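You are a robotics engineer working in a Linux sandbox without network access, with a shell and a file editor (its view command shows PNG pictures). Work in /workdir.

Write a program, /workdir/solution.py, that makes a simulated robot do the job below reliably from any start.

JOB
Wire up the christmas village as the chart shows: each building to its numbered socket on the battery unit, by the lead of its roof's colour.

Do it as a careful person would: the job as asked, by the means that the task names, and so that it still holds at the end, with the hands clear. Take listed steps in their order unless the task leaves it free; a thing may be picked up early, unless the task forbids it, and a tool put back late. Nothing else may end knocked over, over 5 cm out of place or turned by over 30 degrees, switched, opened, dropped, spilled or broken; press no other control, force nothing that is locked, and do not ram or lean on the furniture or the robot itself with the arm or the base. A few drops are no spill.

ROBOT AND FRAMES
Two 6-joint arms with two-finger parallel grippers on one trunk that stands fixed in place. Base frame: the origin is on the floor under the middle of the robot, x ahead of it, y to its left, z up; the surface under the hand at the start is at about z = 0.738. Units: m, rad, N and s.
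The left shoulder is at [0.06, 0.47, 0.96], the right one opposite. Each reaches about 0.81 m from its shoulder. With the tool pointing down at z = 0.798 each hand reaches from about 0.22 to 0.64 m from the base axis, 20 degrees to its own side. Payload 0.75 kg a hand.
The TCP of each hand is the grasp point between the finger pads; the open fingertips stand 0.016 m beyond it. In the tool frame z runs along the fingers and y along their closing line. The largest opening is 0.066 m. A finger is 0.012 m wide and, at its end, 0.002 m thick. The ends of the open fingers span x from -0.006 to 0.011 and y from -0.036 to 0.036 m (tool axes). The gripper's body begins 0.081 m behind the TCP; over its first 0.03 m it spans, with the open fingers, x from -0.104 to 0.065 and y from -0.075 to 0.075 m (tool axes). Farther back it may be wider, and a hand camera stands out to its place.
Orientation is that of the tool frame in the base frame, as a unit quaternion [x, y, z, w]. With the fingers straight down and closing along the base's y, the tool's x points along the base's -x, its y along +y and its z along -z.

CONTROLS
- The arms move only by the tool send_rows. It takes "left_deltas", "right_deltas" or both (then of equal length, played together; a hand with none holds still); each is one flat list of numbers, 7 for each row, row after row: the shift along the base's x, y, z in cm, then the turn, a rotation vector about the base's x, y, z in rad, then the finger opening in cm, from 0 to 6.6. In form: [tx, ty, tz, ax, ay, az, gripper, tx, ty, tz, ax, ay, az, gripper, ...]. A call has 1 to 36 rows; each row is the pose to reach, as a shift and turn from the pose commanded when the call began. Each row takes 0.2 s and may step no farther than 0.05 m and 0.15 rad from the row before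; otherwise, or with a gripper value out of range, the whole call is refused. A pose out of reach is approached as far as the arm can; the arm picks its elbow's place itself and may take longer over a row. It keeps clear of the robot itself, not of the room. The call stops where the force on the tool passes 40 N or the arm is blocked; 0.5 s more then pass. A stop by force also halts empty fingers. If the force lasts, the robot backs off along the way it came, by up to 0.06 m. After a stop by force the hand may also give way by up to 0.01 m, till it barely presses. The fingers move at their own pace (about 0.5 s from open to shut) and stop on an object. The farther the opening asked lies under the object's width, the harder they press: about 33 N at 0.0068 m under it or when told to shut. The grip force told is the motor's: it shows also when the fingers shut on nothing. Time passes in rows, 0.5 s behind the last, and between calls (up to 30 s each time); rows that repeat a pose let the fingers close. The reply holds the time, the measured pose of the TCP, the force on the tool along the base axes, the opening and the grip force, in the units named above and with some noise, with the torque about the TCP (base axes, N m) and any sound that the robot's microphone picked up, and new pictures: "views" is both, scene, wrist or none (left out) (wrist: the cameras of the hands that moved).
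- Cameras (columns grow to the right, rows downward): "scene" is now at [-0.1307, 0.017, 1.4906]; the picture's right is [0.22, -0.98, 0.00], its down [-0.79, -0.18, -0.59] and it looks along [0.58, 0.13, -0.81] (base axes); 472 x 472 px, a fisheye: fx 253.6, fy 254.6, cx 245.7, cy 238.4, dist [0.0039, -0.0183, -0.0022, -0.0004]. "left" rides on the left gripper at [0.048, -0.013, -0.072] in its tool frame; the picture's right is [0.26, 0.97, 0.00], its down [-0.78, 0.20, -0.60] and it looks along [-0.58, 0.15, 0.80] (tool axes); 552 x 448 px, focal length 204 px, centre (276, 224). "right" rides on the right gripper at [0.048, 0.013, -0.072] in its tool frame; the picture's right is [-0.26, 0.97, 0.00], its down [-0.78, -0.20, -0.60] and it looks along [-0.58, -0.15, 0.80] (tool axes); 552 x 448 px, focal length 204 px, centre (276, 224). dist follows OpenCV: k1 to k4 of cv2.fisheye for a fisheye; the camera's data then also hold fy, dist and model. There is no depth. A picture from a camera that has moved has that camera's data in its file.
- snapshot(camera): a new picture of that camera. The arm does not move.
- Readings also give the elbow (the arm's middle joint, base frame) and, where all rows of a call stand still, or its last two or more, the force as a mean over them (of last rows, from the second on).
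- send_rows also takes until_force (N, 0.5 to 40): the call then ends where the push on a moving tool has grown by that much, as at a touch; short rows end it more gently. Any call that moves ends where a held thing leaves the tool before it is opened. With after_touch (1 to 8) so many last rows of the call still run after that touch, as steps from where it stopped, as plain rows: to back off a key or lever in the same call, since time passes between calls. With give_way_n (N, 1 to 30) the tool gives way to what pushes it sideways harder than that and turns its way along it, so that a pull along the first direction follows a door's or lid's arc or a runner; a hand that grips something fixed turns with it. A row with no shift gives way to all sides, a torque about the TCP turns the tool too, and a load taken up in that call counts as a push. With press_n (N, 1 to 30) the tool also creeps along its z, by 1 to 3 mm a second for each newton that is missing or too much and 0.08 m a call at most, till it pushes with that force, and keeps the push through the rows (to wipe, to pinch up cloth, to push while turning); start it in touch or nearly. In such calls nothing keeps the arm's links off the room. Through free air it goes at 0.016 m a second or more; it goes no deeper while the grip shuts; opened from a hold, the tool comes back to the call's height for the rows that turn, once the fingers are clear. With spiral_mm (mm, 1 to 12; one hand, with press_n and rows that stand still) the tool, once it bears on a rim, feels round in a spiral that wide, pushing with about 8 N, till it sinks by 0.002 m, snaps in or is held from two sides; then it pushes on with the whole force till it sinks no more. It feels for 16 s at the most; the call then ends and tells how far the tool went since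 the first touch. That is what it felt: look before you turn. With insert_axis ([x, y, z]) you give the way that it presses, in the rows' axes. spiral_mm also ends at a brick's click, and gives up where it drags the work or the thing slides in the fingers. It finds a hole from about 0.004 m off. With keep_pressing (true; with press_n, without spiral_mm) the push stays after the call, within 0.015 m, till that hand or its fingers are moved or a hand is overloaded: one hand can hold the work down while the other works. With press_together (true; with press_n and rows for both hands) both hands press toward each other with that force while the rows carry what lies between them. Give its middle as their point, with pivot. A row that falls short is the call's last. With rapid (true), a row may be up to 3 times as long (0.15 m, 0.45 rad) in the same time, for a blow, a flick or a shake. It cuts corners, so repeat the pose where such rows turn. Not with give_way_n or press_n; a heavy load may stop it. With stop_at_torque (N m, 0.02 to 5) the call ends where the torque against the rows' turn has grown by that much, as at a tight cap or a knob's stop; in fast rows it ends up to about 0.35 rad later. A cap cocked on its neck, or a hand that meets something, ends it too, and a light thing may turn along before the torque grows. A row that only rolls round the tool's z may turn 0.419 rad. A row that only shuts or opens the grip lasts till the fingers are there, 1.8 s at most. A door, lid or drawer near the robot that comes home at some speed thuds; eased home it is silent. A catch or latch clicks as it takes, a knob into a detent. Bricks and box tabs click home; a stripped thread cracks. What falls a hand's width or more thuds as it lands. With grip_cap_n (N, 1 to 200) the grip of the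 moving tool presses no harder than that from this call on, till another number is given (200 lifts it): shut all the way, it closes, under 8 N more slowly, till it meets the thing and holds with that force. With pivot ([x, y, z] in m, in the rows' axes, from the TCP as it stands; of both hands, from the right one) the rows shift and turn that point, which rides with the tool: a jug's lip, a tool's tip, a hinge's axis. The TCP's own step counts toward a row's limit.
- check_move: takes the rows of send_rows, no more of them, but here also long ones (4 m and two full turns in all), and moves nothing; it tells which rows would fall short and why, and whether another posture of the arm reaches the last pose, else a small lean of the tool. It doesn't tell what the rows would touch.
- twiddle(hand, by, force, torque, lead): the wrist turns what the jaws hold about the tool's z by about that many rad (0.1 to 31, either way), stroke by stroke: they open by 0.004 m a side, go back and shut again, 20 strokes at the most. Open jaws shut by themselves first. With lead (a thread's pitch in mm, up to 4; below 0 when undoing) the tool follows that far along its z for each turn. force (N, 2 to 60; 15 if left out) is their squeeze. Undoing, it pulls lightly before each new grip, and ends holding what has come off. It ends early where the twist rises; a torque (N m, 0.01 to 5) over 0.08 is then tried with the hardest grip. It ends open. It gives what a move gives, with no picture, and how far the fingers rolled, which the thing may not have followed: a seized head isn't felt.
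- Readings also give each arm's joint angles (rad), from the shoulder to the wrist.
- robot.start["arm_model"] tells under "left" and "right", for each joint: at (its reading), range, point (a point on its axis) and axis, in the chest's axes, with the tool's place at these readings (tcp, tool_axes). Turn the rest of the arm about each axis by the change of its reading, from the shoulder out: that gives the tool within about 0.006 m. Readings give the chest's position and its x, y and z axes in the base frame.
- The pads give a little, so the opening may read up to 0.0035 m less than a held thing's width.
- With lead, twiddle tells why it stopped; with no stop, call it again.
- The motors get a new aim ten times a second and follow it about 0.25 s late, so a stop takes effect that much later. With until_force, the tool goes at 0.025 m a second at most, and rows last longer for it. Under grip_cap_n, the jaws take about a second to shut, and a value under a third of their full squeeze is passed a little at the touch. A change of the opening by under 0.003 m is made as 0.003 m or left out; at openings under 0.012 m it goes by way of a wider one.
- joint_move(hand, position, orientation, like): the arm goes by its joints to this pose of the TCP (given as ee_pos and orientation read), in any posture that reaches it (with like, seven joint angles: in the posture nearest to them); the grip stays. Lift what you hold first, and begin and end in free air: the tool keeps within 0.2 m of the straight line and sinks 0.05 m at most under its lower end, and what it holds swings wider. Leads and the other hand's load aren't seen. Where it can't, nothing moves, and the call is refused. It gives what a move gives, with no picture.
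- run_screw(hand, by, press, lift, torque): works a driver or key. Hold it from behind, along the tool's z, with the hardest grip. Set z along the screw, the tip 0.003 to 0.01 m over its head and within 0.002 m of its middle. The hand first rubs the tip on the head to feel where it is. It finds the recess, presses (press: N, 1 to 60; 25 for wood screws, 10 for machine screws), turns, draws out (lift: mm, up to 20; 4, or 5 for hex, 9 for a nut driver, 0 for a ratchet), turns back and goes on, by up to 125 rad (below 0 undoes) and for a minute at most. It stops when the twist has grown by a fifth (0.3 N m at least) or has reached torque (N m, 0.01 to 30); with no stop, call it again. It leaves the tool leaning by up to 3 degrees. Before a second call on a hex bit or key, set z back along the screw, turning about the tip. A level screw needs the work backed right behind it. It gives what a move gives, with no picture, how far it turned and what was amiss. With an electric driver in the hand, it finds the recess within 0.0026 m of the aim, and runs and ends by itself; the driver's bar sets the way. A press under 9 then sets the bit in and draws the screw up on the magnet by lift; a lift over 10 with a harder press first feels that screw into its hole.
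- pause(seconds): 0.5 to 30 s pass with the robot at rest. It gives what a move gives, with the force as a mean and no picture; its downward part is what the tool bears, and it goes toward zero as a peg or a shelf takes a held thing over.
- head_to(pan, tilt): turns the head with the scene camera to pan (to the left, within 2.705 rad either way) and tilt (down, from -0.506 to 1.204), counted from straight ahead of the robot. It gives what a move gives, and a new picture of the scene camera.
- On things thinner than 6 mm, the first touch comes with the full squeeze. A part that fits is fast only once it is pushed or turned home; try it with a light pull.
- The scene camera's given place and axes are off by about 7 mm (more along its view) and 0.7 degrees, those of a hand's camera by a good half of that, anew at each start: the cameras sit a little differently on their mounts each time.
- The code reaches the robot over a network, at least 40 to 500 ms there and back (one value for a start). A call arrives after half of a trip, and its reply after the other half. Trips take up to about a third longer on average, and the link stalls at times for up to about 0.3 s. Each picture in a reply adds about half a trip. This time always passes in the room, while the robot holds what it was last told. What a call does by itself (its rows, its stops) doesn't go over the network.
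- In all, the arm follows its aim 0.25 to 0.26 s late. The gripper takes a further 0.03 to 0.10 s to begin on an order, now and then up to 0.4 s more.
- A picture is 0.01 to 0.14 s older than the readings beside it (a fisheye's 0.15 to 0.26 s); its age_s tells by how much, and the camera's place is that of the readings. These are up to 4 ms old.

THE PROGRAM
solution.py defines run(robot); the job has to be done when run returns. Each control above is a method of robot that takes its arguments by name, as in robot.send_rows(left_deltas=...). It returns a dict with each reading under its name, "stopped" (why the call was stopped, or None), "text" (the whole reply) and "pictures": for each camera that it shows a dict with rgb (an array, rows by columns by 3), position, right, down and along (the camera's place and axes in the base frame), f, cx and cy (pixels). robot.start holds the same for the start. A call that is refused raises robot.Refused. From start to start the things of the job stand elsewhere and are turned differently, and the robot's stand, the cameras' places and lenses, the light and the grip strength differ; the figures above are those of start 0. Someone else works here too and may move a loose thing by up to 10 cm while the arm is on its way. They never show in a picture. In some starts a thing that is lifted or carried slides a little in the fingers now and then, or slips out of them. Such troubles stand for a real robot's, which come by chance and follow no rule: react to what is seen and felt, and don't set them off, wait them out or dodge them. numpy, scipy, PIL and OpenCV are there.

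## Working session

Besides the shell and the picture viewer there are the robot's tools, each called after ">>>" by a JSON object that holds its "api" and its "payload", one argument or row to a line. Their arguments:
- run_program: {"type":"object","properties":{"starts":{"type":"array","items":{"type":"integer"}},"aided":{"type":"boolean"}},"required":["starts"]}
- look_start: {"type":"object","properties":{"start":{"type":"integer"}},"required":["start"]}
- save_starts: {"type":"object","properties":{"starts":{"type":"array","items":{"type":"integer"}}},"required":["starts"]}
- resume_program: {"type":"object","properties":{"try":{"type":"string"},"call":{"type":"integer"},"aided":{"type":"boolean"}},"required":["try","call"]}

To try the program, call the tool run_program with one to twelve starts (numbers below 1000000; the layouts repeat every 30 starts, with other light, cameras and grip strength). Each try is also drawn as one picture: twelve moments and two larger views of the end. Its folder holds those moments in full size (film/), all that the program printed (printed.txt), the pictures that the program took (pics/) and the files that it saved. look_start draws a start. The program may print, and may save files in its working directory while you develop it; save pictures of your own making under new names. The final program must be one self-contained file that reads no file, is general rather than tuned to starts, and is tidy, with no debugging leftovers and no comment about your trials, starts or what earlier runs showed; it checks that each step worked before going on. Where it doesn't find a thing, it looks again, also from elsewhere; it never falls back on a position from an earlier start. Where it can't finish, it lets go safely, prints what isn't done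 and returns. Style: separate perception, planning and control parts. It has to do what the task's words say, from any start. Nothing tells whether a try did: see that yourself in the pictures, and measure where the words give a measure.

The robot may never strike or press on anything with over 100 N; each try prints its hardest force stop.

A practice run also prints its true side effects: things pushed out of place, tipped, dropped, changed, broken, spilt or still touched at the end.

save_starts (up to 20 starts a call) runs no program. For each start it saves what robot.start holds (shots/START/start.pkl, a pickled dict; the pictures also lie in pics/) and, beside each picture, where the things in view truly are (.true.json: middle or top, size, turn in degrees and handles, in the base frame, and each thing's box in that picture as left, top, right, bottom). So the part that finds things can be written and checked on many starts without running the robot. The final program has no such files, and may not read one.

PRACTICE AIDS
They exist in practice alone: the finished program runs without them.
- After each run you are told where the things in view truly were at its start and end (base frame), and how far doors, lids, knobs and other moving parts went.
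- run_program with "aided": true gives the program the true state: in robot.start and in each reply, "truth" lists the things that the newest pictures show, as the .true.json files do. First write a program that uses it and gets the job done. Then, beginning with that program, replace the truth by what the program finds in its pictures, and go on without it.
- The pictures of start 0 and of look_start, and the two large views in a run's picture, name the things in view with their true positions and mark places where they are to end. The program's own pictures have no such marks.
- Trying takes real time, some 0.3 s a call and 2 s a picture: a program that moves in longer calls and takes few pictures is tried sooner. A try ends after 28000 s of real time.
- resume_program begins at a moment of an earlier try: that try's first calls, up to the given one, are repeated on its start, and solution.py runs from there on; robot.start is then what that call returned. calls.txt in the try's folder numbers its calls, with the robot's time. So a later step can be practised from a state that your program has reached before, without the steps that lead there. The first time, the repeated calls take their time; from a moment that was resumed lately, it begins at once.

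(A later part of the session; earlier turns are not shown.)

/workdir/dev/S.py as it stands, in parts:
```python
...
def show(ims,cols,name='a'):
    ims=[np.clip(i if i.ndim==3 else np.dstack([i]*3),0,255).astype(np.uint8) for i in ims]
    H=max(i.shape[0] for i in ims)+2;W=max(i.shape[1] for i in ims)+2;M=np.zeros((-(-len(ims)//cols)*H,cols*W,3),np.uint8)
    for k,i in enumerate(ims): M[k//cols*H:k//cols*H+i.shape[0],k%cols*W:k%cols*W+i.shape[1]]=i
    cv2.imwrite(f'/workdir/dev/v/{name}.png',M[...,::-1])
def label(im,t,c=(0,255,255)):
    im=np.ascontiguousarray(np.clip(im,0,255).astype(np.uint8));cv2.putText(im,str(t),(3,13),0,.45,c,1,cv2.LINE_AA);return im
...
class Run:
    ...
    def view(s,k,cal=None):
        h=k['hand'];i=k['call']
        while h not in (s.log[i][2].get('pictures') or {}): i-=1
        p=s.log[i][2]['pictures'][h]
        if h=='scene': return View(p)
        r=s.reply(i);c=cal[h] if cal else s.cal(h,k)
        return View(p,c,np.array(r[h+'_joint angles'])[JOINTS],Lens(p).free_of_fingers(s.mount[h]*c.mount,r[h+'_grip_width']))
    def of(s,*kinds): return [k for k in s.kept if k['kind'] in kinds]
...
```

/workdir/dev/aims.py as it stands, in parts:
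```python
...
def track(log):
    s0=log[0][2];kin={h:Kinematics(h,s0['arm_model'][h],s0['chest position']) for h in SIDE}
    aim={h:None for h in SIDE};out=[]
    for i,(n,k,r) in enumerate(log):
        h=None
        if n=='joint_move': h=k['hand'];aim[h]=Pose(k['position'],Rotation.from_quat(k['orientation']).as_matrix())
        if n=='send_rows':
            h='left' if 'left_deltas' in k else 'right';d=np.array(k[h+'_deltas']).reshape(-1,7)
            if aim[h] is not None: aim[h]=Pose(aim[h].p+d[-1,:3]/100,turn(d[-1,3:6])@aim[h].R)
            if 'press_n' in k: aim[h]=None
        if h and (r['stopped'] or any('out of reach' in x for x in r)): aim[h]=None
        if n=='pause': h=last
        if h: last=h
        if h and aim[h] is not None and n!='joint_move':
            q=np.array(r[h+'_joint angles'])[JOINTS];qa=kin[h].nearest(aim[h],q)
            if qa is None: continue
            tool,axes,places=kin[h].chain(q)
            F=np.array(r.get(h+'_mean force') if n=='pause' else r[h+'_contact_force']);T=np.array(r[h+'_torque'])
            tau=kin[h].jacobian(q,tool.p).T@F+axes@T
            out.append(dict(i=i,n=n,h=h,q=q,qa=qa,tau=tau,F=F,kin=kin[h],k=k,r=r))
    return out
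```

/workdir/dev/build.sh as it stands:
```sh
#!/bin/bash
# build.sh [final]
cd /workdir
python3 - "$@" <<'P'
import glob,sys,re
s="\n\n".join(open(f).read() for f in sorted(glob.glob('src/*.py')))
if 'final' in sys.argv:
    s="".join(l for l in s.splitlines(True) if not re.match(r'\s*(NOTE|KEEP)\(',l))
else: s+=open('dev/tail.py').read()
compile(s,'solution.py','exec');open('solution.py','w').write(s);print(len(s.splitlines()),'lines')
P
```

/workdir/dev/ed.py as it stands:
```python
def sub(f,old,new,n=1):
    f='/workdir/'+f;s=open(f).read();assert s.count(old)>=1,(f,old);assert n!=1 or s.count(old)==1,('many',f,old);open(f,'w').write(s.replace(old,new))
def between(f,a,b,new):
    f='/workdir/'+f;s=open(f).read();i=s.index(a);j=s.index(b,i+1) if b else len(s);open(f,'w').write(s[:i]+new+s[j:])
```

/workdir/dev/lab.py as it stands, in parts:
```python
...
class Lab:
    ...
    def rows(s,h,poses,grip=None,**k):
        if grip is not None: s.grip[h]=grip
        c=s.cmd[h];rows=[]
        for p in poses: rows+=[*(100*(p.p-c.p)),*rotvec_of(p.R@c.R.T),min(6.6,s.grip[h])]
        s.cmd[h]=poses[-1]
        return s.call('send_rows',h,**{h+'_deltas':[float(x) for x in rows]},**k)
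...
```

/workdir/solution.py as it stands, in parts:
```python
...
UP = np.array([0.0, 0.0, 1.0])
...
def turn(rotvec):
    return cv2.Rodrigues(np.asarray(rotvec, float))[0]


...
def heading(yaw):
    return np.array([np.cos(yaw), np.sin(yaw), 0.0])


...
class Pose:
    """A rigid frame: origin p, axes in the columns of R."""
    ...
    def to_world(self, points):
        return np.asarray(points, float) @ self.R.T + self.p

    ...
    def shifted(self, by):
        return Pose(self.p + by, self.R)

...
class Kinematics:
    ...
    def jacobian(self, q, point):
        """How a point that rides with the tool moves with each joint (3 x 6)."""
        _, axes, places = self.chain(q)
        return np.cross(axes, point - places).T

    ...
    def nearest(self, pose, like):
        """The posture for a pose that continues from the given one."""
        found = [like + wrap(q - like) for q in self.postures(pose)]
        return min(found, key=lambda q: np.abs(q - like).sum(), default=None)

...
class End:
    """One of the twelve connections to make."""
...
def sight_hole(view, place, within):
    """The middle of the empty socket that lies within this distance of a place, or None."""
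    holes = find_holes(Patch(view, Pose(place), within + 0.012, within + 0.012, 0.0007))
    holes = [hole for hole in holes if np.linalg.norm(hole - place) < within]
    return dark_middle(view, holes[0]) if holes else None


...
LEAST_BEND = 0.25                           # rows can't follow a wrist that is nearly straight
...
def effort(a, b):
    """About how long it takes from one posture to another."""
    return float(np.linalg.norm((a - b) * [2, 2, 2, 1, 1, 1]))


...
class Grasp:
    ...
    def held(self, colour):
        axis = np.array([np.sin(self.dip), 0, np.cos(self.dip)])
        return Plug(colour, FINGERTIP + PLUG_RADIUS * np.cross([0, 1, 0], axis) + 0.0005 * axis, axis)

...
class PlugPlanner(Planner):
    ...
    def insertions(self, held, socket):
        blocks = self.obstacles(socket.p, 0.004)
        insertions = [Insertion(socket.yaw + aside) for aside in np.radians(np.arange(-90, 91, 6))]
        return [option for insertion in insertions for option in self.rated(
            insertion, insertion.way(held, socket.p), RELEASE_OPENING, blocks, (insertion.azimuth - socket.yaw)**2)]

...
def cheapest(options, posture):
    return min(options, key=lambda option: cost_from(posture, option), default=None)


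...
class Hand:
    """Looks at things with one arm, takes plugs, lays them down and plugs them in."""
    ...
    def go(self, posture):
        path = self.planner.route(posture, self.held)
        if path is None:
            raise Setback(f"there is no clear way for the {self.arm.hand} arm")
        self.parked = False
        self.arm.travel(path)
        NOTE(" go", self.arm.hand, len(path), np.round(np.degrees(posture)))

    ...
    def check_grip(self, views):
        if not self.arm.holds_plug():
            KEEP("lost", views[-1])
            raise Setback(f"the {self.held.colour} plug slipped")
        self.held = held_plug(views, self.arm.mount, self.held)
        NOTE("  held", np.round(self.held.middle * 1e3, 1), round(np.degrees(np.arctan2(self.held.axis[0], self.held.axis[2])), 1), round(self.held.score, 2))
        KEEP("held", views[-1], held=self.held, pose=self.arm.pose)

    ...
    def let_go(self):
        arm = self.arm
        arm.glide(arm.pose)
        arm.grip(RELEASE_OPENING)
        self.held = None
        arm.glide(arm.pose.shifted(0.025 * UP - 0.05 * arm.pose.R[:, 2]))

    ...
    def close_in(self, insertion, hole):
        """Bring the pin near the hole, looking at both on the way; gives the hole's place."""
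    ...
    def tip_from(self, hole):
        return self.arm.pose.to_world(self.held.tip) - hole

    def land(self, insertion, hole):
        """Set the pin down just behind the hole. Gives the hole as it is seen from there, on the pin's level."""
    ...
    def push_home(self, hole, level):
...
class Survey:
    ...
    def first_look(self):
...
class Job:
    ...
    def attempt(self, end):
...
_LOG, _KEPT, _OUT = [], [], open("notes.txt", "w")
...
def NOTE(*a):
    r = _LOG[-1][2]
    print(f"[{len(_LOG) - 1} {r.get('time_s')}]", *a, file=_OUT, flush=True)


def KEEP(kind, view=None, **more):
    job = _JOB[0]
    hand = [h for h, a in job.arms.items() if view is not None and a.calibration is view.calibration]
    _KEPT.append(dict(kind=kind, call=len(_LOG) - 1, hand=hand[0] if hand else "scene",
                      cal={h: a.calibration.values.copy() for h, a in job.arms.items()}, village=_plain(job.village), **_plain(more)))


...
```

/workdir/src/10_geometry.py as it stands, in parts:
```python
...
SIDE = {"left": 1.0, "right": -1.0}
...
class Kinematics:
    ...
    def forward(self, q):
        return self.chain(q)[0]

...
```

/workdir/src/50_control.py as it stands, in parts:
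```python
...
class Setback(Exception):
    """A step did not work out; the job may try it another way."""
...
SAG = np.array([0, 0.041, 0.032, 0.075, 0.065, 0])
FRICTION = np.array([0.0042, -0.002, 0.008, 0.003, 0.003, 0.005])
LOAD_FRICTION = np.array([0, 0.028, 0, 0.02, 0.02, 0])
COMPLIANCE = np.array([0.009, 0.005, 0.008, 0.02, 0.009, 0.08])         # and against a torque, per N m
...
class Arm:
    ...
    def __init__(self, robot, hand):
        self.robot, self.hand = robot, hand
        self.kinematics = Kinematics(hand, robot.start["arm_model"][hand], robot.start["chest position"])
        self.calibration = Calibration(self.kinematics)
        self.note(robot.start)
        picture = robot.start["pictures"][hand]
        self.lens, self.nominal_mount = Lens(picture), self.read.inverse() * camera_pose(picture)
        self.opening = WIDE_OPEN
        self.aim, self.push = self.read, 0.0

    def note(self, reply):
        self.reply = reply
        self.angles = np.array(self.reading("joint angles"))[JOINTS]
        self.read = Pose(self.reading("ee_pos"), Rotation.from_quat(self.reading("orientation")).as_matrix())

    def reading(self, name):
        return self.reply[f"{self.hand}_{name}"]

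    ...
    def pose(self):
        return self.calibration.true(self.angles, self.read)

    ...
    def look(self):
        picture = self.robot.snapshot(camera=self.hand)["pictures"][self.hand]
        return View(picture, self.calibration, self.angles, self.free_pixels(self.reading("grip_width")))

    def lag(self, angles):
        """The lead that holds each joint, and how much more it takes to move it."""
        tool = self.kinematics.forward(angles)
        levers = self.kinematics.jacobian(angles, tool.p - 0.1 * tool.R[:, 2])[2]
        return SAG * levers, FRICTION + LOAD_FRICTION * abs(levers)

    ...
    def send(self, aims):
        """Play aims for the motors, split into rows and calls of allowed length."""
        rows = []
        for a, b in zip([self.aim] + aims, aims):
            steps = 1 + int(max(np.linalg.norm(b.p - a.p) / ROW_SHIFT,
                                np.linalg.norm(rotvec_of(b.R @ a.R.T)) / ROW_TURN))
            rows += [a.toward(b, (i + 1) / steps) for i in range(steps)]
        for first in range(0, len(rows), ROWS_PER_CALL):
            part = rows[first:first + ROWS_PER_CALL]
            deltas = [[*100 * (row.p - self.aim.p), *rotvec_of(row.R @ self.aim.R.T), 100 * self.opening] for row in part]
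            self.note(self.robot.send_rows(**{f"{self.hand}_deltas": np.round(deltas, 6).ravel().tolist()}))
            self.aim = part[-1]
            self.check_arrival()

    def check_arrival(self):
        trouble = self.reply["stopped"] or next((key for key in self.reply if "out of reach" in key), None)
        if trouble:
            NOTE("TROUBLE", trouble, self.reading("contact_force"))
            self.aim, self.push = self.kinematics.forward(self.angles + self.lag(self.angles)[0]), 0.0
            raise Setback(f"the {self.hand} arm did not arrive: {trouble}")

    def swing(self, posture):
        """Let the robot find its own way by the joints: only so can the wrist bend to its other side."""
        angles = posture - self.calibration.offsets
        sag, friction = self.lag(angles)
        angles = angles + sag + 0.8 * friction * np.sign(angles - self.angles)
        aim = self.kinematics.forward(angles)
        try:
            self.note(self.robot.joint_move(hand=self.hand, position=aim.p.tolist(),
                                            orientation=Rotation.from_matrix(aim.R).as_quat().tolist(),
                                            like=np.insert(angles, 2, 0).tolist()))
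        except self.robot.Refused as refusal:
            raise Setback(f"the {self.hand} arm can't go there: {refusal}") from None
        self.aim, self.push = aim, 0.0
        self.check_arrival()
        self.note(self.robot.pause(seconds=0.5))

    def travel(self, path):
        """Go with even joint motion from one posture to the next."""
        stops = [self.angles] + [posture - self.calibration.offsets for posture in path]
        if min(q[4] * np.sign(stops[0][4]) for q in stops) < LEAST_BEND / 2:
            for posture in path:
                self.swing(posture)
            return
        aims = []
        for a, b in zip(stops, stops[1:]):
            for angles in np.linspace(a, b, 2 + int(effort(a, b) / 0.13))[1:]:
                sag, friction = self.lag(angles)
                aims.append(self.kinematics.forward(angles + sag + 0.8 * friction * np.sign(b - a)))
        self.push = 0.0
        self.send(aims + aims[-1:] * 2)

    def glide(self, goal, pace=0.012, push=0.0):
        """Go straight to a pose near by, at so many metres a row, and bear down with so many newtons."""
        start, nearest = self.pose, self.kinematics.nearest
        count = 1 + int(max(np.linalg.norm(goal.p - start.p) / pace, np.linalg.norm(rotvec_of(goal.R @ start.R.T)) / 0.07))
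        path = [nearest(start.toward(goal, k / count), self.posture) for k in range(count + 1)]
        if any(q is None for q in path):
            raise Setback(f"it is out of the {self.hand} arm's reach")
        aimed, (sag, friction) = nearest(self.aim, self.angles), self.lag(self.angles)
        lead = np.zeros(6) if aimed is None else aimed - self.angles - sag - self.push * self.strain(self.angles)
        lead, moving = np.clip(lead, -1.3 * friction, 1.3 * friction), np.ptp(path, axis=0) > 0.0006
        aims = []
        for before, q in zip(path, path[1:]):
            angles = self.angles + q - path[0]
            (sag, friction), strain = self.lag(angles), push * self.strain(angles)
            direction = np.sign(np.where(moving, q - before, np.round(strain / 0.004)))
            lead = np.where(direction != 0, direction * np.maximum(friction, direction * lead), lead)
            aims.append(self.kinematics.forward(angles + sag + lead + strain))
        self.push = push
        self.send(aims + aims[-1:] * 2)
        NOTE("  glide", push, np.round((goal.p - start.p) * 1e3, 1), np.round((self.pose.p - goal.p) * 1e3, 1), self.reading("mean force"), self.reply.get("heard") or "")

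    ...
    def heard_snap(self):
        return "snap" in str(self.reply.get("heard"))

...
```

```bash
cd /workdir; grep -h "SETBACK\|RECOVERY\|HOME\|LANDED\|TROUBLE\|real\|CRASH" runs/019_start*/notes.txt | cut -c1-130 | head -60; awk '/PICK/{n++} n==1' runs/019_start0/notes.txt | cut -c1-150 | head -60
```

```text
[128 None]   LANDED [ 8.  -1.2 -0.3] [ 7.5 -2.  -0. ]
[146 None]   LANDED [ 7.  -1.4 -0.1] [ 6.9 -2.5 -0. ]
[177 None]   LANDED [ 6.  -2.4 -3.7] None
[193 None]   LANDED [ 4.1 -3.1 -4.2] None
[205 416.6] SETBACK red lead at the building the pin did not find the socket
[243 None]   LANDED [ 7.2 -0.7 -0.3] [ 6.4 -1.4 -0. ]
[261 None]   LANDED [ 6.9 -1.1 -0.5] [ 6.1 -2.1 -0. ]
[279 None]   LANDED [ 3.5  1.1 -1.9] None
[297 None]   LANDED [ 7.1 -0.3 -0.4] None
[325 635.6] SETBACK blue lead at the building the pin did not find the socket
[363 None]   LANDED [ 7.3 -1.7  0.6] [ 8.4 -1.7 -0. ]
[381 None]   LANDED [7.  1.7 0.4] [ 7.5  1.3 -0. ]
[398 None]   LANDED [ 7.6 -2.3  0.7] [ 9.  -2.1 -0. ]
[415 None]   LANDED [ 6.4 -0.7  1. ] [ 8.  -0.5 -0. ]
[431 824.5] SETBACK yellow lead at the building the pin did not find the socket
[470 None]   LANDED [ 7.2  0.7 -0.8] [ 5.3  0.7 -0. ]
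[487 None]   LANDED [ 7.1  0.2 -0.8] [ 5.3  0.3 -0. ]
[505 None]   LANDED [ 8.   0.7 -1. ] [ 5.2  1.1 -0. ]
[522 None]   LANDED [ 8.4 -0.5 -0.7] [ 6.3 -0.2 -0. ]
[534 1021.5] SETBACK purple lead at the building the pin did not find the socket
[573 None]   LANDED [ 7.  -0.1 -0.4] [ 6.4  0.2 -0. ]
[591 None]   LANDED [ 7.1  1.4 -0.4] [ 6.4  1.9 -0. ]
[623 None]   LANDED [ 8.   2.8 -0.1] [ 9.8  4.5 -0. ]
[647 None]   LANDED [ 8.9  1.9 -0.2] [11.9  5.3 -0. ]
[659 1240.1] SETBACK orange lead at the building the pin did not find the socket
[670 None] real 2212 cpu 33
[117 None]   LANDED [ 7.3 -0.7 -0.6] [ 6.2 -0.6 -0. ]
[135 None]   LANDED [ 6.9 -1.  -1. ] [ 5.7 -1.1 -0. ]
[153 None]   LANDED [ 8.3  0.5 -0.8] [ 7.3  0.5 -0. ]
[171 None]   LANDED [ 7.5 -1.3 -0.7] [ 6.8 -1.3 -0. ]
[183 392.3] SETBACK red lead at the building the pin did not find the socket
[220 None]   LANDED [ 6.6 -1.1 -0.5] [ 5.5 -1.1 -0. ]
[238 None]   LANDED [ 6.6 -1.  -0.7] [ 5.9 -1.5 -0. ]
[255 None]   LANDED [ 7.5 -1.7 -0.7] [ 7.5 -3.4 -0. ]
[286 None]   LANDED [ 2.8 -3.7 -4.7] None
[298 590.2] SETBACK blue lead at the building the pin did not find the socket
[335 None]   LANDED [ 6.  -0.6 -1. ] [ 3.9 -2.  -0. ]
[351 None]   LANDED [ 7.9 -0.5 -1.2] None
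[365 None]   LANDED [ 7.1  0.3 -1.1] [ 8.8 -2.  -0. ]
[381 None]   LANDED [ 6.5  0.4 -1.1] [ 9.1 -2.3 -0. ]
[390 745.9] SETBACK yellow lead at the building the pin did not find the socket
[429 None]   LANDED [ 8.9 -0.9  0.4] [ 9.9 -0.9 -0. ]
[446 None]   LANDED [ 7.6 -0.   0.6] [ 9.   0.1 -0. ]
[463 None]   LANDED [ 8.2 -2.1  0.5] [ 9.6 -1.9 -0. ]
[480 None]   LANDED [ 7.4 -1.3  0.3] [ 8. -1. -0.]
[492 941.6] SETBACK purple lead at the building the pin did not find the socket
[531 None]   LANDED [ 7.4  1.2 -0.1] None
[549 None]   LANDED [7.4 0.6 0.2] [ 7.4  0.5 -0. ]
[567 None]   LANDED [ 6.9  0.5 -0.1] None
[585 None]   LANDED [ 7.2  0.2 -0.2] None
[597 1127.9] SETBACK orange lead at the building the pin did not find the socket
[608 None] real 1589 cpu 29
[103 None] PICK left Plug(colour='red', middle=array([0.3329, 0.2308, 0.7412]), axis=array([-0.303, -0.953,  0.   ]), score=0.0) [48.  0.] 1.682986406
[106 248.8]  go left 1 [ 13.  25. 124.  57.  53.  40.]
[107 None]   refound [-0.7 -0.3  0. ] 0.8 1.0
[108 251.6]   glide 0.0 [-10.9 -28.3 -38.2] [ 1.3  0.3 -0.6] [-1.52, 0.67, 1.45] 
[109 None]   refound [-0.1  0.3  0. ] 0.3 0.75
[110 253.9]   glide 0.0 [ -1.3  -0.1 -12.4] [ 1.5 -1.1  0.5] [-1.47, 0.72, 1.34] 
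[111 255.6]   glide 0.0 [-1.5  1.1 -3. ] [-0.1 -0.9  0.8] [-2.1, 0.05, 1.22] 
[112 257.2]   glide 0.0 [ 0.1  0.9 -3. ] [ 0.6 -0.3  1.3] [0.02, 0.47, 5.08] 
[113 258.6]   glide 2.5 [0. 0. 0.] [-0.3  0.1 -0. ] [0.43, -1.88, 6.59] 
[114 260.3]   shut 0.01 32.7 [-1.8  0.8  1.4]
[115 262.9]   glide 0.0 [11.4 27.6 53.6] [-1.4  0.1 -2.6] [-0.65, 0.25, -1.77] 
[116 None]   held [ 2.7 -0.2 11.2] 47.6 0.35
[116 None] INSERT red lead at the building [0.6069 0.4008 0.7532] 27 0.08416746259225326
[117 269.6]  go left 3 [ 23.  29. 107. -77.  35. 113.]
[118 None]   held [ 2.7 -0.6 11.2] 47.6 0.42
[119 272.2]   glide 0.0 [ 36.3  18.8 -16.9] [-0.1  0.   0.7] [-2.97, 1.0, 0.39] 
[120 None]   held [ 2.9 -0.6 11.4] 47.6 0.42
[120 None]   hole [-0.  -1.6  0. ] [606.8 399.3 753.2]
[121 274.6]   glide 0.0 [  5.4   1.2 -33.5] [ 1.  -1.6 -0.5] [-2.37, 0.61, 1.27] 
[122 None]   held [ 2.8  0.3 11.3] 47.6 0.4
[122 None]   hole [-1.6  0.6  0. ] [606.5 400.1 752.6]
[123 277.0]   glide 0.0 [-0.9  1.6 -8.2] [1.3 0.3 0.7] [0.75, -0.02, 0.92] 
[124 278.6]   glide 0.0 [-1.3 -0.3 -3. ] [0.2 1.  0.4] [0.98, -0.01, 0.93] 
[125 280.3]   glide 0.0 [-0.2 -1.  -3. ] [1.1 0.9 0.5] [-2.77, 1.04, 1.85] 
[126 282.1]   glide 0.0 [-1.1 -0.9 -3. ] [ 2.1 -0.2  2.9] [1.02, 0.2, 3.88] 
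[127 283.6]   glide 2.5 [0. 0. 0.] [-0.1 -0.  -0. ] [1.43, 0.05, 7.32] 
[128 None]   held [ 2.7  0.3 11.2] 47.6 0.43
[128 None]   LANDED [ 8.  -1.2 -0.3] [ 7.5 -2.  -0. ]
[129 286.0]   glide 2.5 [-2.3  0.1  0. ] [-1.8 -0.3  0.2] [3.92, -0.48, 0.89] 
[129 286.0]   slid [4.3 0.5 0.2]
[130 287.8]   glide 2.5 [-1.5 -1.4  0. ] [-0.9  1.8 -0.1] [3.35, -1.05, 0.56] 
[130 287.8]   slid [2.1 2.  0. ]
[131 289.7]   glide 2.5 [-0.9 -2.7  0. ] [-1.5  1.5 -1. ] [2.61, -0.27, 4.25] 
[131 289.7]   slid [-0.6  2.1 -1. ]
[132 291.6]   glide 2.5 [-0.8 -2.8  0. ] [-0.1  2.6 -0.1] [5.23, 0.29, 3.37] 
[132 291.6]   slid [-1.3  2.4 -1.1]
[133 293.6]   glide 2.5 [-0.7 -3.1  0. ] [ 0.8  2.8 -0.2] [-1.7, 1.7, 4.36] 
[133 293.6]   slid [-1.5  2.4 -1.4]
[134 295.8]   glide 2.5 [-0.7 -3.1  0. ] [0.7 2.9 0.2] [1.17, 1.66, 2.71] 
[134 295.8]   slid [-1.5  2.4 -1.1]
[135 297.9]   glide 2.5 [-0.7 -3.   0. ] [ 0.6  2.9 -0. ] [1.69, 1.42, 2.12] 
[135 297.9]   slid [-1.5  2.5 -1.1]
[136 299.9]   glide 2.5 [-0.7 -3.1  0. ] [0.5 3.  0. ] [2.79, 1.11, 2.48] 
[136 299.9]   slid [-1.8  2.5 -1.1]
[137 302.0]   glide 2.5 [-0.7 -3.1  0. ] [ 0.8  3.  -0. ] [0.64, 1.22, 1.63] 
[137 302.0]   slid [-1.7  2.4 -1.1]
[138 304.1]   glide 2.5 [-0.7 -3.1  0. ] [ 0.5  2.9 -0.1] [1.65, 1.36, 1.94] 
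[138 304.1]   slid [-1.8  2.5 -1.2]
[140 306.4]   glide 0.0 [0. 0. 8.] [-0.6  0.6 -1.5] [2.29, -0.59, -2.06] 
[141 308.1]   glide 0.0 [ 8.6  1.6 -1. ] [-0.4  0.8 -0.5] [-2.27, 0.58, 0.69] 
[142 309.8]   glide 0.0 [ 0.4 -0.8 -3. ] [0.8 1.  0.6] [-2.17, 0.91, 1.04] 
[143 311.5]   glide 0.0 [-0.8 -1.  -3. ] [ 1.4 -0.7  1.7] [-0.23, 0.41, 3.08] 
[144 313.2]   glide 0.0 [-1.4  0.7 -3. ] [ 1.3 -1.1  2.9] [-1.33, -0.2, 5.37] 
[145 314.7]   glide 2.5 [0. 0. 0.] [-0.   0.1  0.1] [1.59, -0.56, 6.44] 
[146 None]   held [ 2.7  0.2 11.2] 47.6 0.42
[146 None]   LANDED [ 7.  -1.4 -0.1] [ 6.9 -2.5 -0. ]
[147 317.2]   glide 2.5 [-2.4  0.4  0. ] [-0.6  0.4 -0.1] [3.72, -1.21, 1.22] 
[147 317.2]   slid [ 4.5  0.6 -0.1]
[148 319.1]   glide 2.5 [-1.5 -1.4  0. ] [-0.8  1.4  0.1] [3.81, -0.28, 0.49] 
[148 319.1]   slid [ 2.4  1.7 -0. ]
```

```bash
cd /workdir && cat > dev/t.py <<'E'
from S import *
import re
ims=[]
for s in (0,1):
    R=Run(f'019_start{s}');line=''
    for l in open(R.name+'/notes.txt'):
        if 'LANDED' in l or 'SETBACK' in l:
            if line: print(line)
            line=l.split()[0] if 'LANDED' in l else ''
        if ' slid ' in l or ' sink ' in l:
            v=[float(x) for x in re.findall(r'\[[^\[\]]*\]',l)[-1][1:-1].split()]
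            if len(line)<150: line+=' '+('S' if 'sink' in l else '')+'%.0f,%.1f,%.1f'%tuple(v)
    for k in R.of('missed')[::4]:
        v=R.view(k);ims.append(label(cv2.resize(v.rgb[120:260,220:340],None,fx=3,fy=3,interpolation=cv2.INTER_CUBIC),k['call']))
    del R
show(ims,5)
E
cd dev && python3 t.py | awk 'NR%4==1||NR%4==2'
```

```text
[128 4,0.5,0.2 2,2.0,0.0 -1,2.1,-1.0 -1,2.4,-1.1 -2,2.4,-1.4 -2,2.4,-1.1 -2,2.5,-1.1 -2,2.5,-1.1 -2,2.4,-1.1 -2,2.5,-1.2
[146 4,0.6,-0.1 2,1.7,-0.0 -0,2.5,-0.7 -1,2.5,-1.5 S-2,2.5,-1.8 S-2,2.5,-1.8 -2,2.2,-2.0 S-2,2.1,-2.9 S-2,2.2,-2.9 -2,2.0,-3.1 S-2,2.0,-3.1 S-2,2.0,-3.2
[243 3,1.7,-1.3 1,2.2,-0.5 0,2.3,-0.2 0,2.6,-0.1 -2,3.4,-0.1 -2,3.6,-0.0 -3,4.0,0.0 -4,4.0,-0.0 -4,4.2,-0.0 -5,4.3,-0.0
[261 4,0.9,-0.8 3,2.3,-1.3 1,2.7,-0.7 1,2.6,-0.6 1,2.6,-0.6 -0,2.8,-0.7 -0,2.9,-0.7 -0,2.9,-0.6 0,3.0,-0.4 -0,3.2,-0.4
[363 5,-0.3,0.0 4,1.8,-0.3 3,1.9,0.1 2,2.1,0.0 1,2.3,-0.1 1,2.6,-0.2 0,2.4,0.1 -0,2.4,0.1 -1,2.4,0.2 -1,2.4,-0.2
[381 7,1.7,0.0 6,2.1,-0.2 5,2.2,-0.1 5,2.3,-0.1 4,2.7,-0.1 4,2.8,-0.2 4,2.8,-0.2 4,2.7,-0.2 4,2.7,-0.2 4,2.7,-0.2
[470 6,-0.8,0.0 4,-2.7,-0.1 4,-2.8,-0.0 4,-2.8,-0.0 3,-3.1,0.1 3,-3.2,0.1 2,-3.7,-0.0 2,-4.2,-0.1 2,-4.1,-0.1 2,-4.2,0.0
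[487 4,-3.0,-0.1 3,-3.4,0.1 3,-3.3,0.1 3,-3.2,0.0 3,-3.5,-0.1 3,-3.6,0.0 3,-3.5,-0.1 2,-3.7,-0.1 1,-3.9,0.1 -0,-4.6,-0.2
[573 6,-1.4,-0.0 5,-2.3,0.1 5,-2.1,-0.0 5,-2.2,-0.1 5,-2.1,-0.1 4,-2.3,-0.0 4,-2.3,-0.1 4,-2.4,-0.0 4,-2.3,-0.1 4,-2.3,-0.1
[591 4,-0.4,-0.1 2,-1.6,-0.0 -1,-2.3,-1.4 -1,-2.2,-1.5 S-1,-2.1,-1.7 S-1,-2.1,-1.7 -1,-1.9,-1.7 S-1,-2.1,-1.7 S-1,-2.0,-1.8 -1,-1.9,-1.8 S-1,-2.1,-1.8
[117 6,0.5,-0.2 4,1.5,-0.2 4,1.9,0.0 2,2.6,-0.2 1,2.8,-0.1 0,2.9,-0.1 -0,2.9,-0.3 -0,2.8,-0.4 -0,2.8,-0.3 -0,2.6,-0.7
[135 5,0.9,0.3 3,2.5,0.4 2,2.8,0.3 2,2.8,0.3 2,2.9,0.3 2,2.6,0.5 2,2.7,0.5 2,2.7,0.4 1,2.9,0.5 1,3.0,0.4
[220 5,-0.1,-0.2 2,0.8,-0.9 0,1.1,-1.1 -1,1.5,-0.6 -1,1.5,-0.6 -2,1.5,-0.7 -2,1.5,-0.7 -2,1.5,-0.7 -2,1.5,-0.7 -2,1.5,-0.7
[238 4,0.3,0.3 1,1.3,-0.6 -0,1.4,-1.5 -1,1.6,-1.5 -1,1.6,-1.5 -1,1.6,-1.5 -1,1.7,-1.5 -1,1.6,-1.5 -1,1.6,-1.5 -1,1.5,-1.5
[335 4,0.1,-0.7 1,0.2,-1.6 S0,0.2,-1.7 S1,0.2,-1.7 -0,0.8,-1.1 -2,1.2,-0.9 -3,1.5,-0.2 -5,1.4,0.1 -7,1.5,0.1
[351 6,-0.1,0.2 4,0.4,0.3 1,0.5,-0.5 -2,0.4,-1.2 -3,0.9,-1.0 -5,1.9,-0.2 -7,2.2,-0.0
[429 8,0.5,0.2 6,2.0,0.2 4,3.6,0.3 3,3.7,0.2 3,3.8,0.3 3,3.7,0.2 2,3.8,0.2 2,3.7,0.3 1,3.8,0.2 1,3.7,0.2
[446 4,3.3,0.0 4,3.4,0.3 3,3.6,-0.0 3,3.7,-0.1 3,3.8,0.2 2,3.8,0.2 1,4.0,-0.0 2,3.8,-0.1 1,3.9,-0.0 1,4.4,-0.1
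[531 6,-0.8,0.1 4,-2.2,-0.0 4,-2.5,-0.0 3,-3.1,0.2 2,-3.0,-0.1 2,-2.9,-0.1 2,-2.8,-0.1 2,-2.9,0.1 2,-2.9,0.1 2,-3.1,0.1
[549 6,-0.4,-0.1 4,-2.3,-0.1 4,-2.6,-0.1 3,-2.6,-0.2 3,-2.8,-0.2 3,-2.7,-0.1 2,-2.6,0.0 2,-2.8,-0.3 -0,-2.3,-0.9 -2,-2.3,-1.1
```

View /workdir/dev/v/a.png

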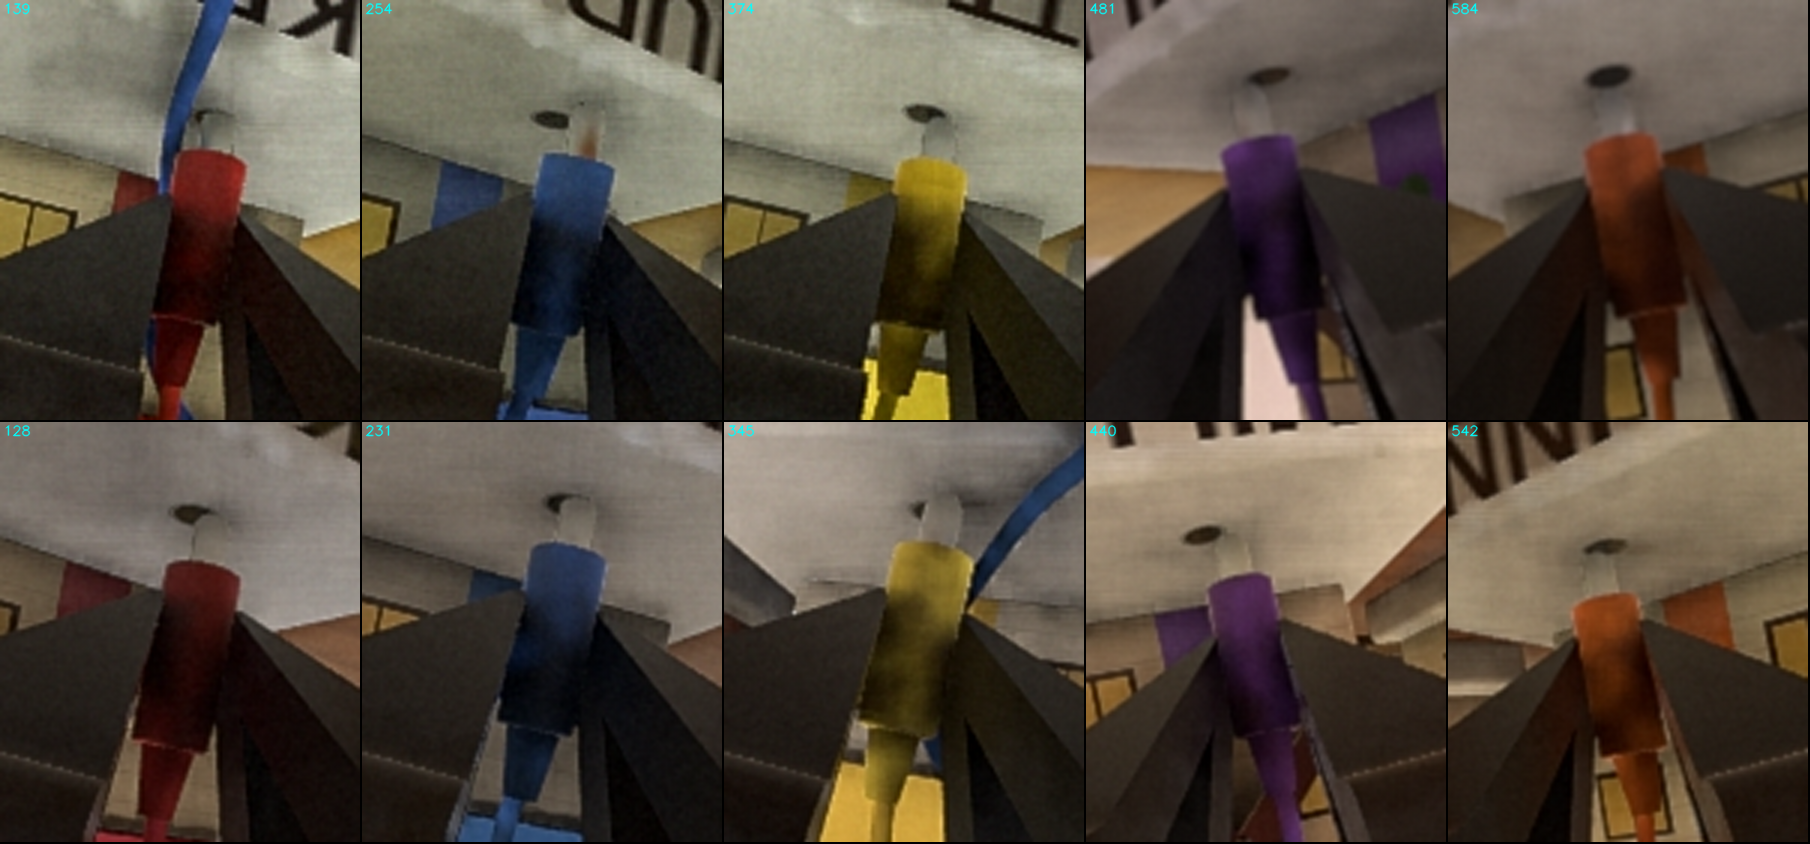

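```bash
cd /workdir && cat > dev/t.py <<'E'
from aims import *
np.set_printoptions(precision=1)
for s in (0,1):
    R=Run(f'019_start{s}');pickle.dump([(n,k,{a:b for a,b in r.items() if a!='pictures'}) for n,k,r in R.log],open(f'l019_{s}.pkl','wb'));del R
arm=object.__new__(Arm)
for f in ['l019_0','l019_1','l017_2','l017_3']:
  D=track(pickle.load(open(f+'.pkl','rb')))
  for h in SIDE:
    E=[d for d in D if d['h']==h];out=f'{f} {h[0]}'
    for j in range(6):
        V={1:[],-1:[]}
        for a,d in zip(E,E[1:]):
            dq=d['q']-a['q'];R_=d['kin'].forward(d['q']).R
            if d['n']=='send_rows' and abs(dq[j])>.012 and np.abs(dq).max()<.3 and d['F'][2]<2.5 and R_[2,0]<0 and np.linalg.norm(np.subtract(d['r'][h+'_ee_pos'],a['r'][h+'_ee_pos']))>.006:
                arm.kinematics=d['kin'];sag,fr=arm.lag(d['q']);sg=int(np.sign(dq[j]))
                V[sg].append((d['qa']-d['q']-sag-sg*fr)[j]*1e3)
        out+=f' |q{j} '+' '.join(f'{np.median(V[g]):+.1f}~{np.std(V[g]):.1f}' if len(V[g])>2 else '   ?    ' for g in(1,-1))
    print(out)
E
cd dev && python3 t.py
```

```text
l019_0 l |q0    ?     +0.4~2.7 |q1 +2.0~1.9 -1.4~3.8 |q2 -5.9~3.1 -0.7~5.4 |q3 -3.1~7.9 -2.0~5.4 |q4    ?     +1.6~2.7 |q5 +3.8~7.5 +2.2~8.0
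l019_0 r |q0    ?     -0.1~2.7 |q1 +0.7~2.2 -3.6~2.0 |q2 -1.3~2.1 +1.7~3.0 |q3 -1.6~5.3 +0.6~4.0 |q4 -2.5~1.9 +3.2~3.7 |q5 +2.1~5.5 +0.9~6.7
l019_1 l |q0    ?     -0.2~2.8 |q1 +1.7~2.9 -0.3~1.9 |q2 -2.2~3.5 -2.1~6.2 |q3 -3.7~5.7 +0.2~5.2 |q4 -2.1~5.3 +2.0~3.3 |q5 +4.6~6.5 +2.3~5.5
l019_1 r |q0 +3.1~1.5 -3.0~0.6 |q1 +1.3~1.5 -1.7~1.5 |q2 -1.9~1.3 +0.3~2.7 |q3 -1.6~3.9 +0.5~9.3 |q4    ?     +1.6~2.6 |q5 +2.4~7.8 +2.0~3.3
l017_2 l |q0    ?     -0.6~2.0 |q1 +1.6~2.4    ?     |q2    ?     -1.2~4.0 |q3 +2.0~5.4 -2.5~3.0 |q4 -1.5~1.2 +4.2~3.2 |q5 +1.6~5.5 -2.4~4.8
l017_2 r |q0    ?     -0.2~2.0 |q1 +0.9~2.5 +4.6~2.4 |q2    ?     -4.8~4.7 |q3 -0.7~1.8 -0.8~2.1 |q4 +3.1~2.3 +3.4~1.4 |q5 +4.6~3.5 +0.7~3.4
l017_3 l |q0    ?     -0.2~1.0 |q1 +0.6~1.9    ?     |q2    ?     -1.2~4.1 |q3 +0.8~3.9 +1.5~3.7 |q4    ?     +3.8~2.8 |q5 -1.4~4.5 -0.3~3.7
l017_3 r |q0    ?     -0.2~1.2 |q1 +0.7~1.7    ?     |q2 -3.2~2.8 -0.4~3.1 |q3 -1.8~2.0 -0.9~3.4 |q4    ?     +3.6~2.8 |q5 +1.6~3.3 +1.8~1.9
```

```bash
cd /workdir && cat > dev/e.py <<'E'
from ed import *
f='src/50_control.py'
sub(f,"FRICTION = np.array([0.0042, -0.002, 0.008, 0.003, 0.003, 0.005])\nLOAD_FRICTION = np.array([0, 0.028, 0, 0.02, 0.02, 0])","FRICTION = np.array([0.0045, -0.001, 0.007, 0.002, 0.001, 0.005])\nLOAD_FRICTION = np.array([0, 0.028, 0, 0.02, 0.01, 0])")
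sub(f,'''        self.check_arrival()
        self.note(self.robot.pause(seconds=0.5))
''','''        self.check_arrival()
''')
between(f,"    def travel(","    def glide(",'''    def travel(self, path):
        """Go with even joint motion from one posture to the next."""
        stops = [self.angles] + [posture - self.calibration.offsets for posture in path]
        aims, self.push = [], 0.0
        for a, b in zip(stops, stops[1:]):
            if min(abs(a[4]), b[4] * np.sign(a[4])) < LEAST_BEND / 2:
                self.send(aims)
                self.swing(self.leading(b, b - a))
                aims = []
            else:
                aims += [self.kinematics.forward(self.leading(angles, b - a))
                         for angles in np.linspace(a, b, 2 + int(effort(a, b) / 0.16))[1:]]
        self.send(aims)
        self.note(self.robot.pause(seconds=0.5))

''')
between(f,"    def swing(","        aim = self.kinematics.forward(angles)\n        try",'''    def leading(self, angles, direction):
        sag, friction = self.lag(angles)
        return angles + sag + 0.8 * friction * np.sign(direction)

    def swing(self, angles):
        """Let the robot find its own way by the joints: only so can the wrist bend to its other side."""
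''')
sub(f,"self.aim, self.push = aim, 0.0","self.aim = aim")
E
(cd dev && python3 e.py); cat > dev/x3.py <<'E'

import json
_rng = np.random.default_rng()
def _plug_in(self, end):
    arm, socket = self.arm, self.village.socket(end)
    option = cheapest(self.planner.insertions(self.held, socket), arm.posture)
    if option is None:
        raise Setback("can't bring")
    ins = option.move
    NOTE("INSERT", end, socket.p, round(np.degrees(ins.azimuth)), option.cost)
    self.go(option.posture)
    hole = self.close_in(ins, socket.p)
    _, level = self.land(ins, hole)
    dz = level - hole[2]
    Rz = turn(UP * ins.azimuth)
    for trial in range(9):
        arm.glide(arm.pose.shifted((0.005 - self.tip_from(hole)[2]) * UP), 0.004)
        arm.glide(ins.pose(self.held, hole, -0.002, 0.008))
        view = arm.look()
        self.check_grip([view])
        tilt = [t["tilt"] for t in _LOG[-1][2].get("truth", []) if t["name"] == end.colour + " plug" and np.linalg.norm(t["centre"] - arm.pose.p) < .04]
        if tilt and tilt[0] > 9:
            raise Setback(f"tilted {tilt}")
        seen = sight_hole(view, hole, 0.008)
        if seen is not None:
            NOTE("  again", np.round((seen - hole) * 1e3, 1))
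            hole = seen
        target = hole + dz * UP
        off = lambda: np.round(self.tip_from(target) @ Rz * 1e3, 1).tolist()
        mode, amount = [("none", 0), ("pos", 1.5), ("pos", 3), ("force", 3), ("force", 5), ("spin", 0.06)][_rng.integers(6)]
        N = [3, 6, 9][_rng.integers(3)]
        trace = []
        for up in (0.004, 0.0028, 0.002, 0.002):
            arm.glide(ins.pose(self.held, target, 0, up), 0.002)
            if up < 0.003 and np.hypot(*off()[:2]) < 0.7:
                break
        trace.append(off())
        arm.glide(ins.pose(self.held, target, 0, -0.0015), 0.0015)
        trace.append(off())
        extra = np.zeros(3)
        for k in range(5):
            e = self.tip_from(target) * [1, 1, 0]
            deep = off()[2] < -3
            extra = extra * 0 if deep else np.clip(extra - 0.6 * e * (k > 0), -0.005, 0.005)
            arm.glide(arm.pose.shifted((extra - e) * (not deep)), 0.002, N)
            if mode != "none" and off()[2] > -4.5:
                base = arm.aim; q = arm.kinematics.nearest(base, arm.angles); rows = []
                tip = arm.kinematics.forward(arm.angles).to_world(self.held.tip)
                J = arm.kinematics.jacobian(arm.angles, tip)
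                for a, s in zip(np.arange(10) * np.pi / 3 + k, [.6, 1, 1, 1, 1, 1, 1, .8, .6, .3]):
                    if mode == "pos": rows.append(base.shifted(heading(a) * amount * s * 1e-3))
                    if mode == "force": rows.append(arm.kinematics.forward(q + COMPLIANCE * (J.T @ heading(a)) * amount * s))
                    if mode == "spin":
                        t = base.to_world(self.held.tip); r = turn(UP * amount * s * np.sin(a))
                        rows.append(Pose(t + r @ (base.p - t), r @ base.R))
                arm.send(rows + [base] * 2)
            trace.append(off() + [arm.reading("mean force")[2]])
            if off()[2] < -4.5 or arm.heard_snap():
                break
        ok = off()[2] < -4.5
        snapped = any("snap" in str(r.get("heard")) for _, _, r in _LOG[-3:])
        NOTE("TRIAL", json.dumps(dict(end=str(end), hand=arm.hand, mode=mode, amount=amount, N=N, ok=ok, tilt=tilt, snapped=snapped, trace=trace)))
        if not ok or trial in (0, 3):
            KEEP("trial", arm.look(), hole=hole, held=self.held, pose=arm.pose, ok=ok)
        if snapped or (ok and trial >= 4):
            if not snapped:
                self.push_home(hole, target[2])
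            self.let_go()
            self.village.seated.add(end)
            KEEP("seated", arm.look(), hole=hole, end=end)
            return
    raise Setback("no luck")
Hand.plug_in = _plug_in

def _some(self):
    self.survey.first_look()
    for end in [End("red", False), End("blue", True), End("orange", True), End("purple", False), End("green", False)]:
        self.attempt(end)
        if any(h.held for h in self.hands.values()): break
Job.run = _some
E
dev/build.sh && cat dev/x3.py >> solution.py
```

```text
1785 lines
```

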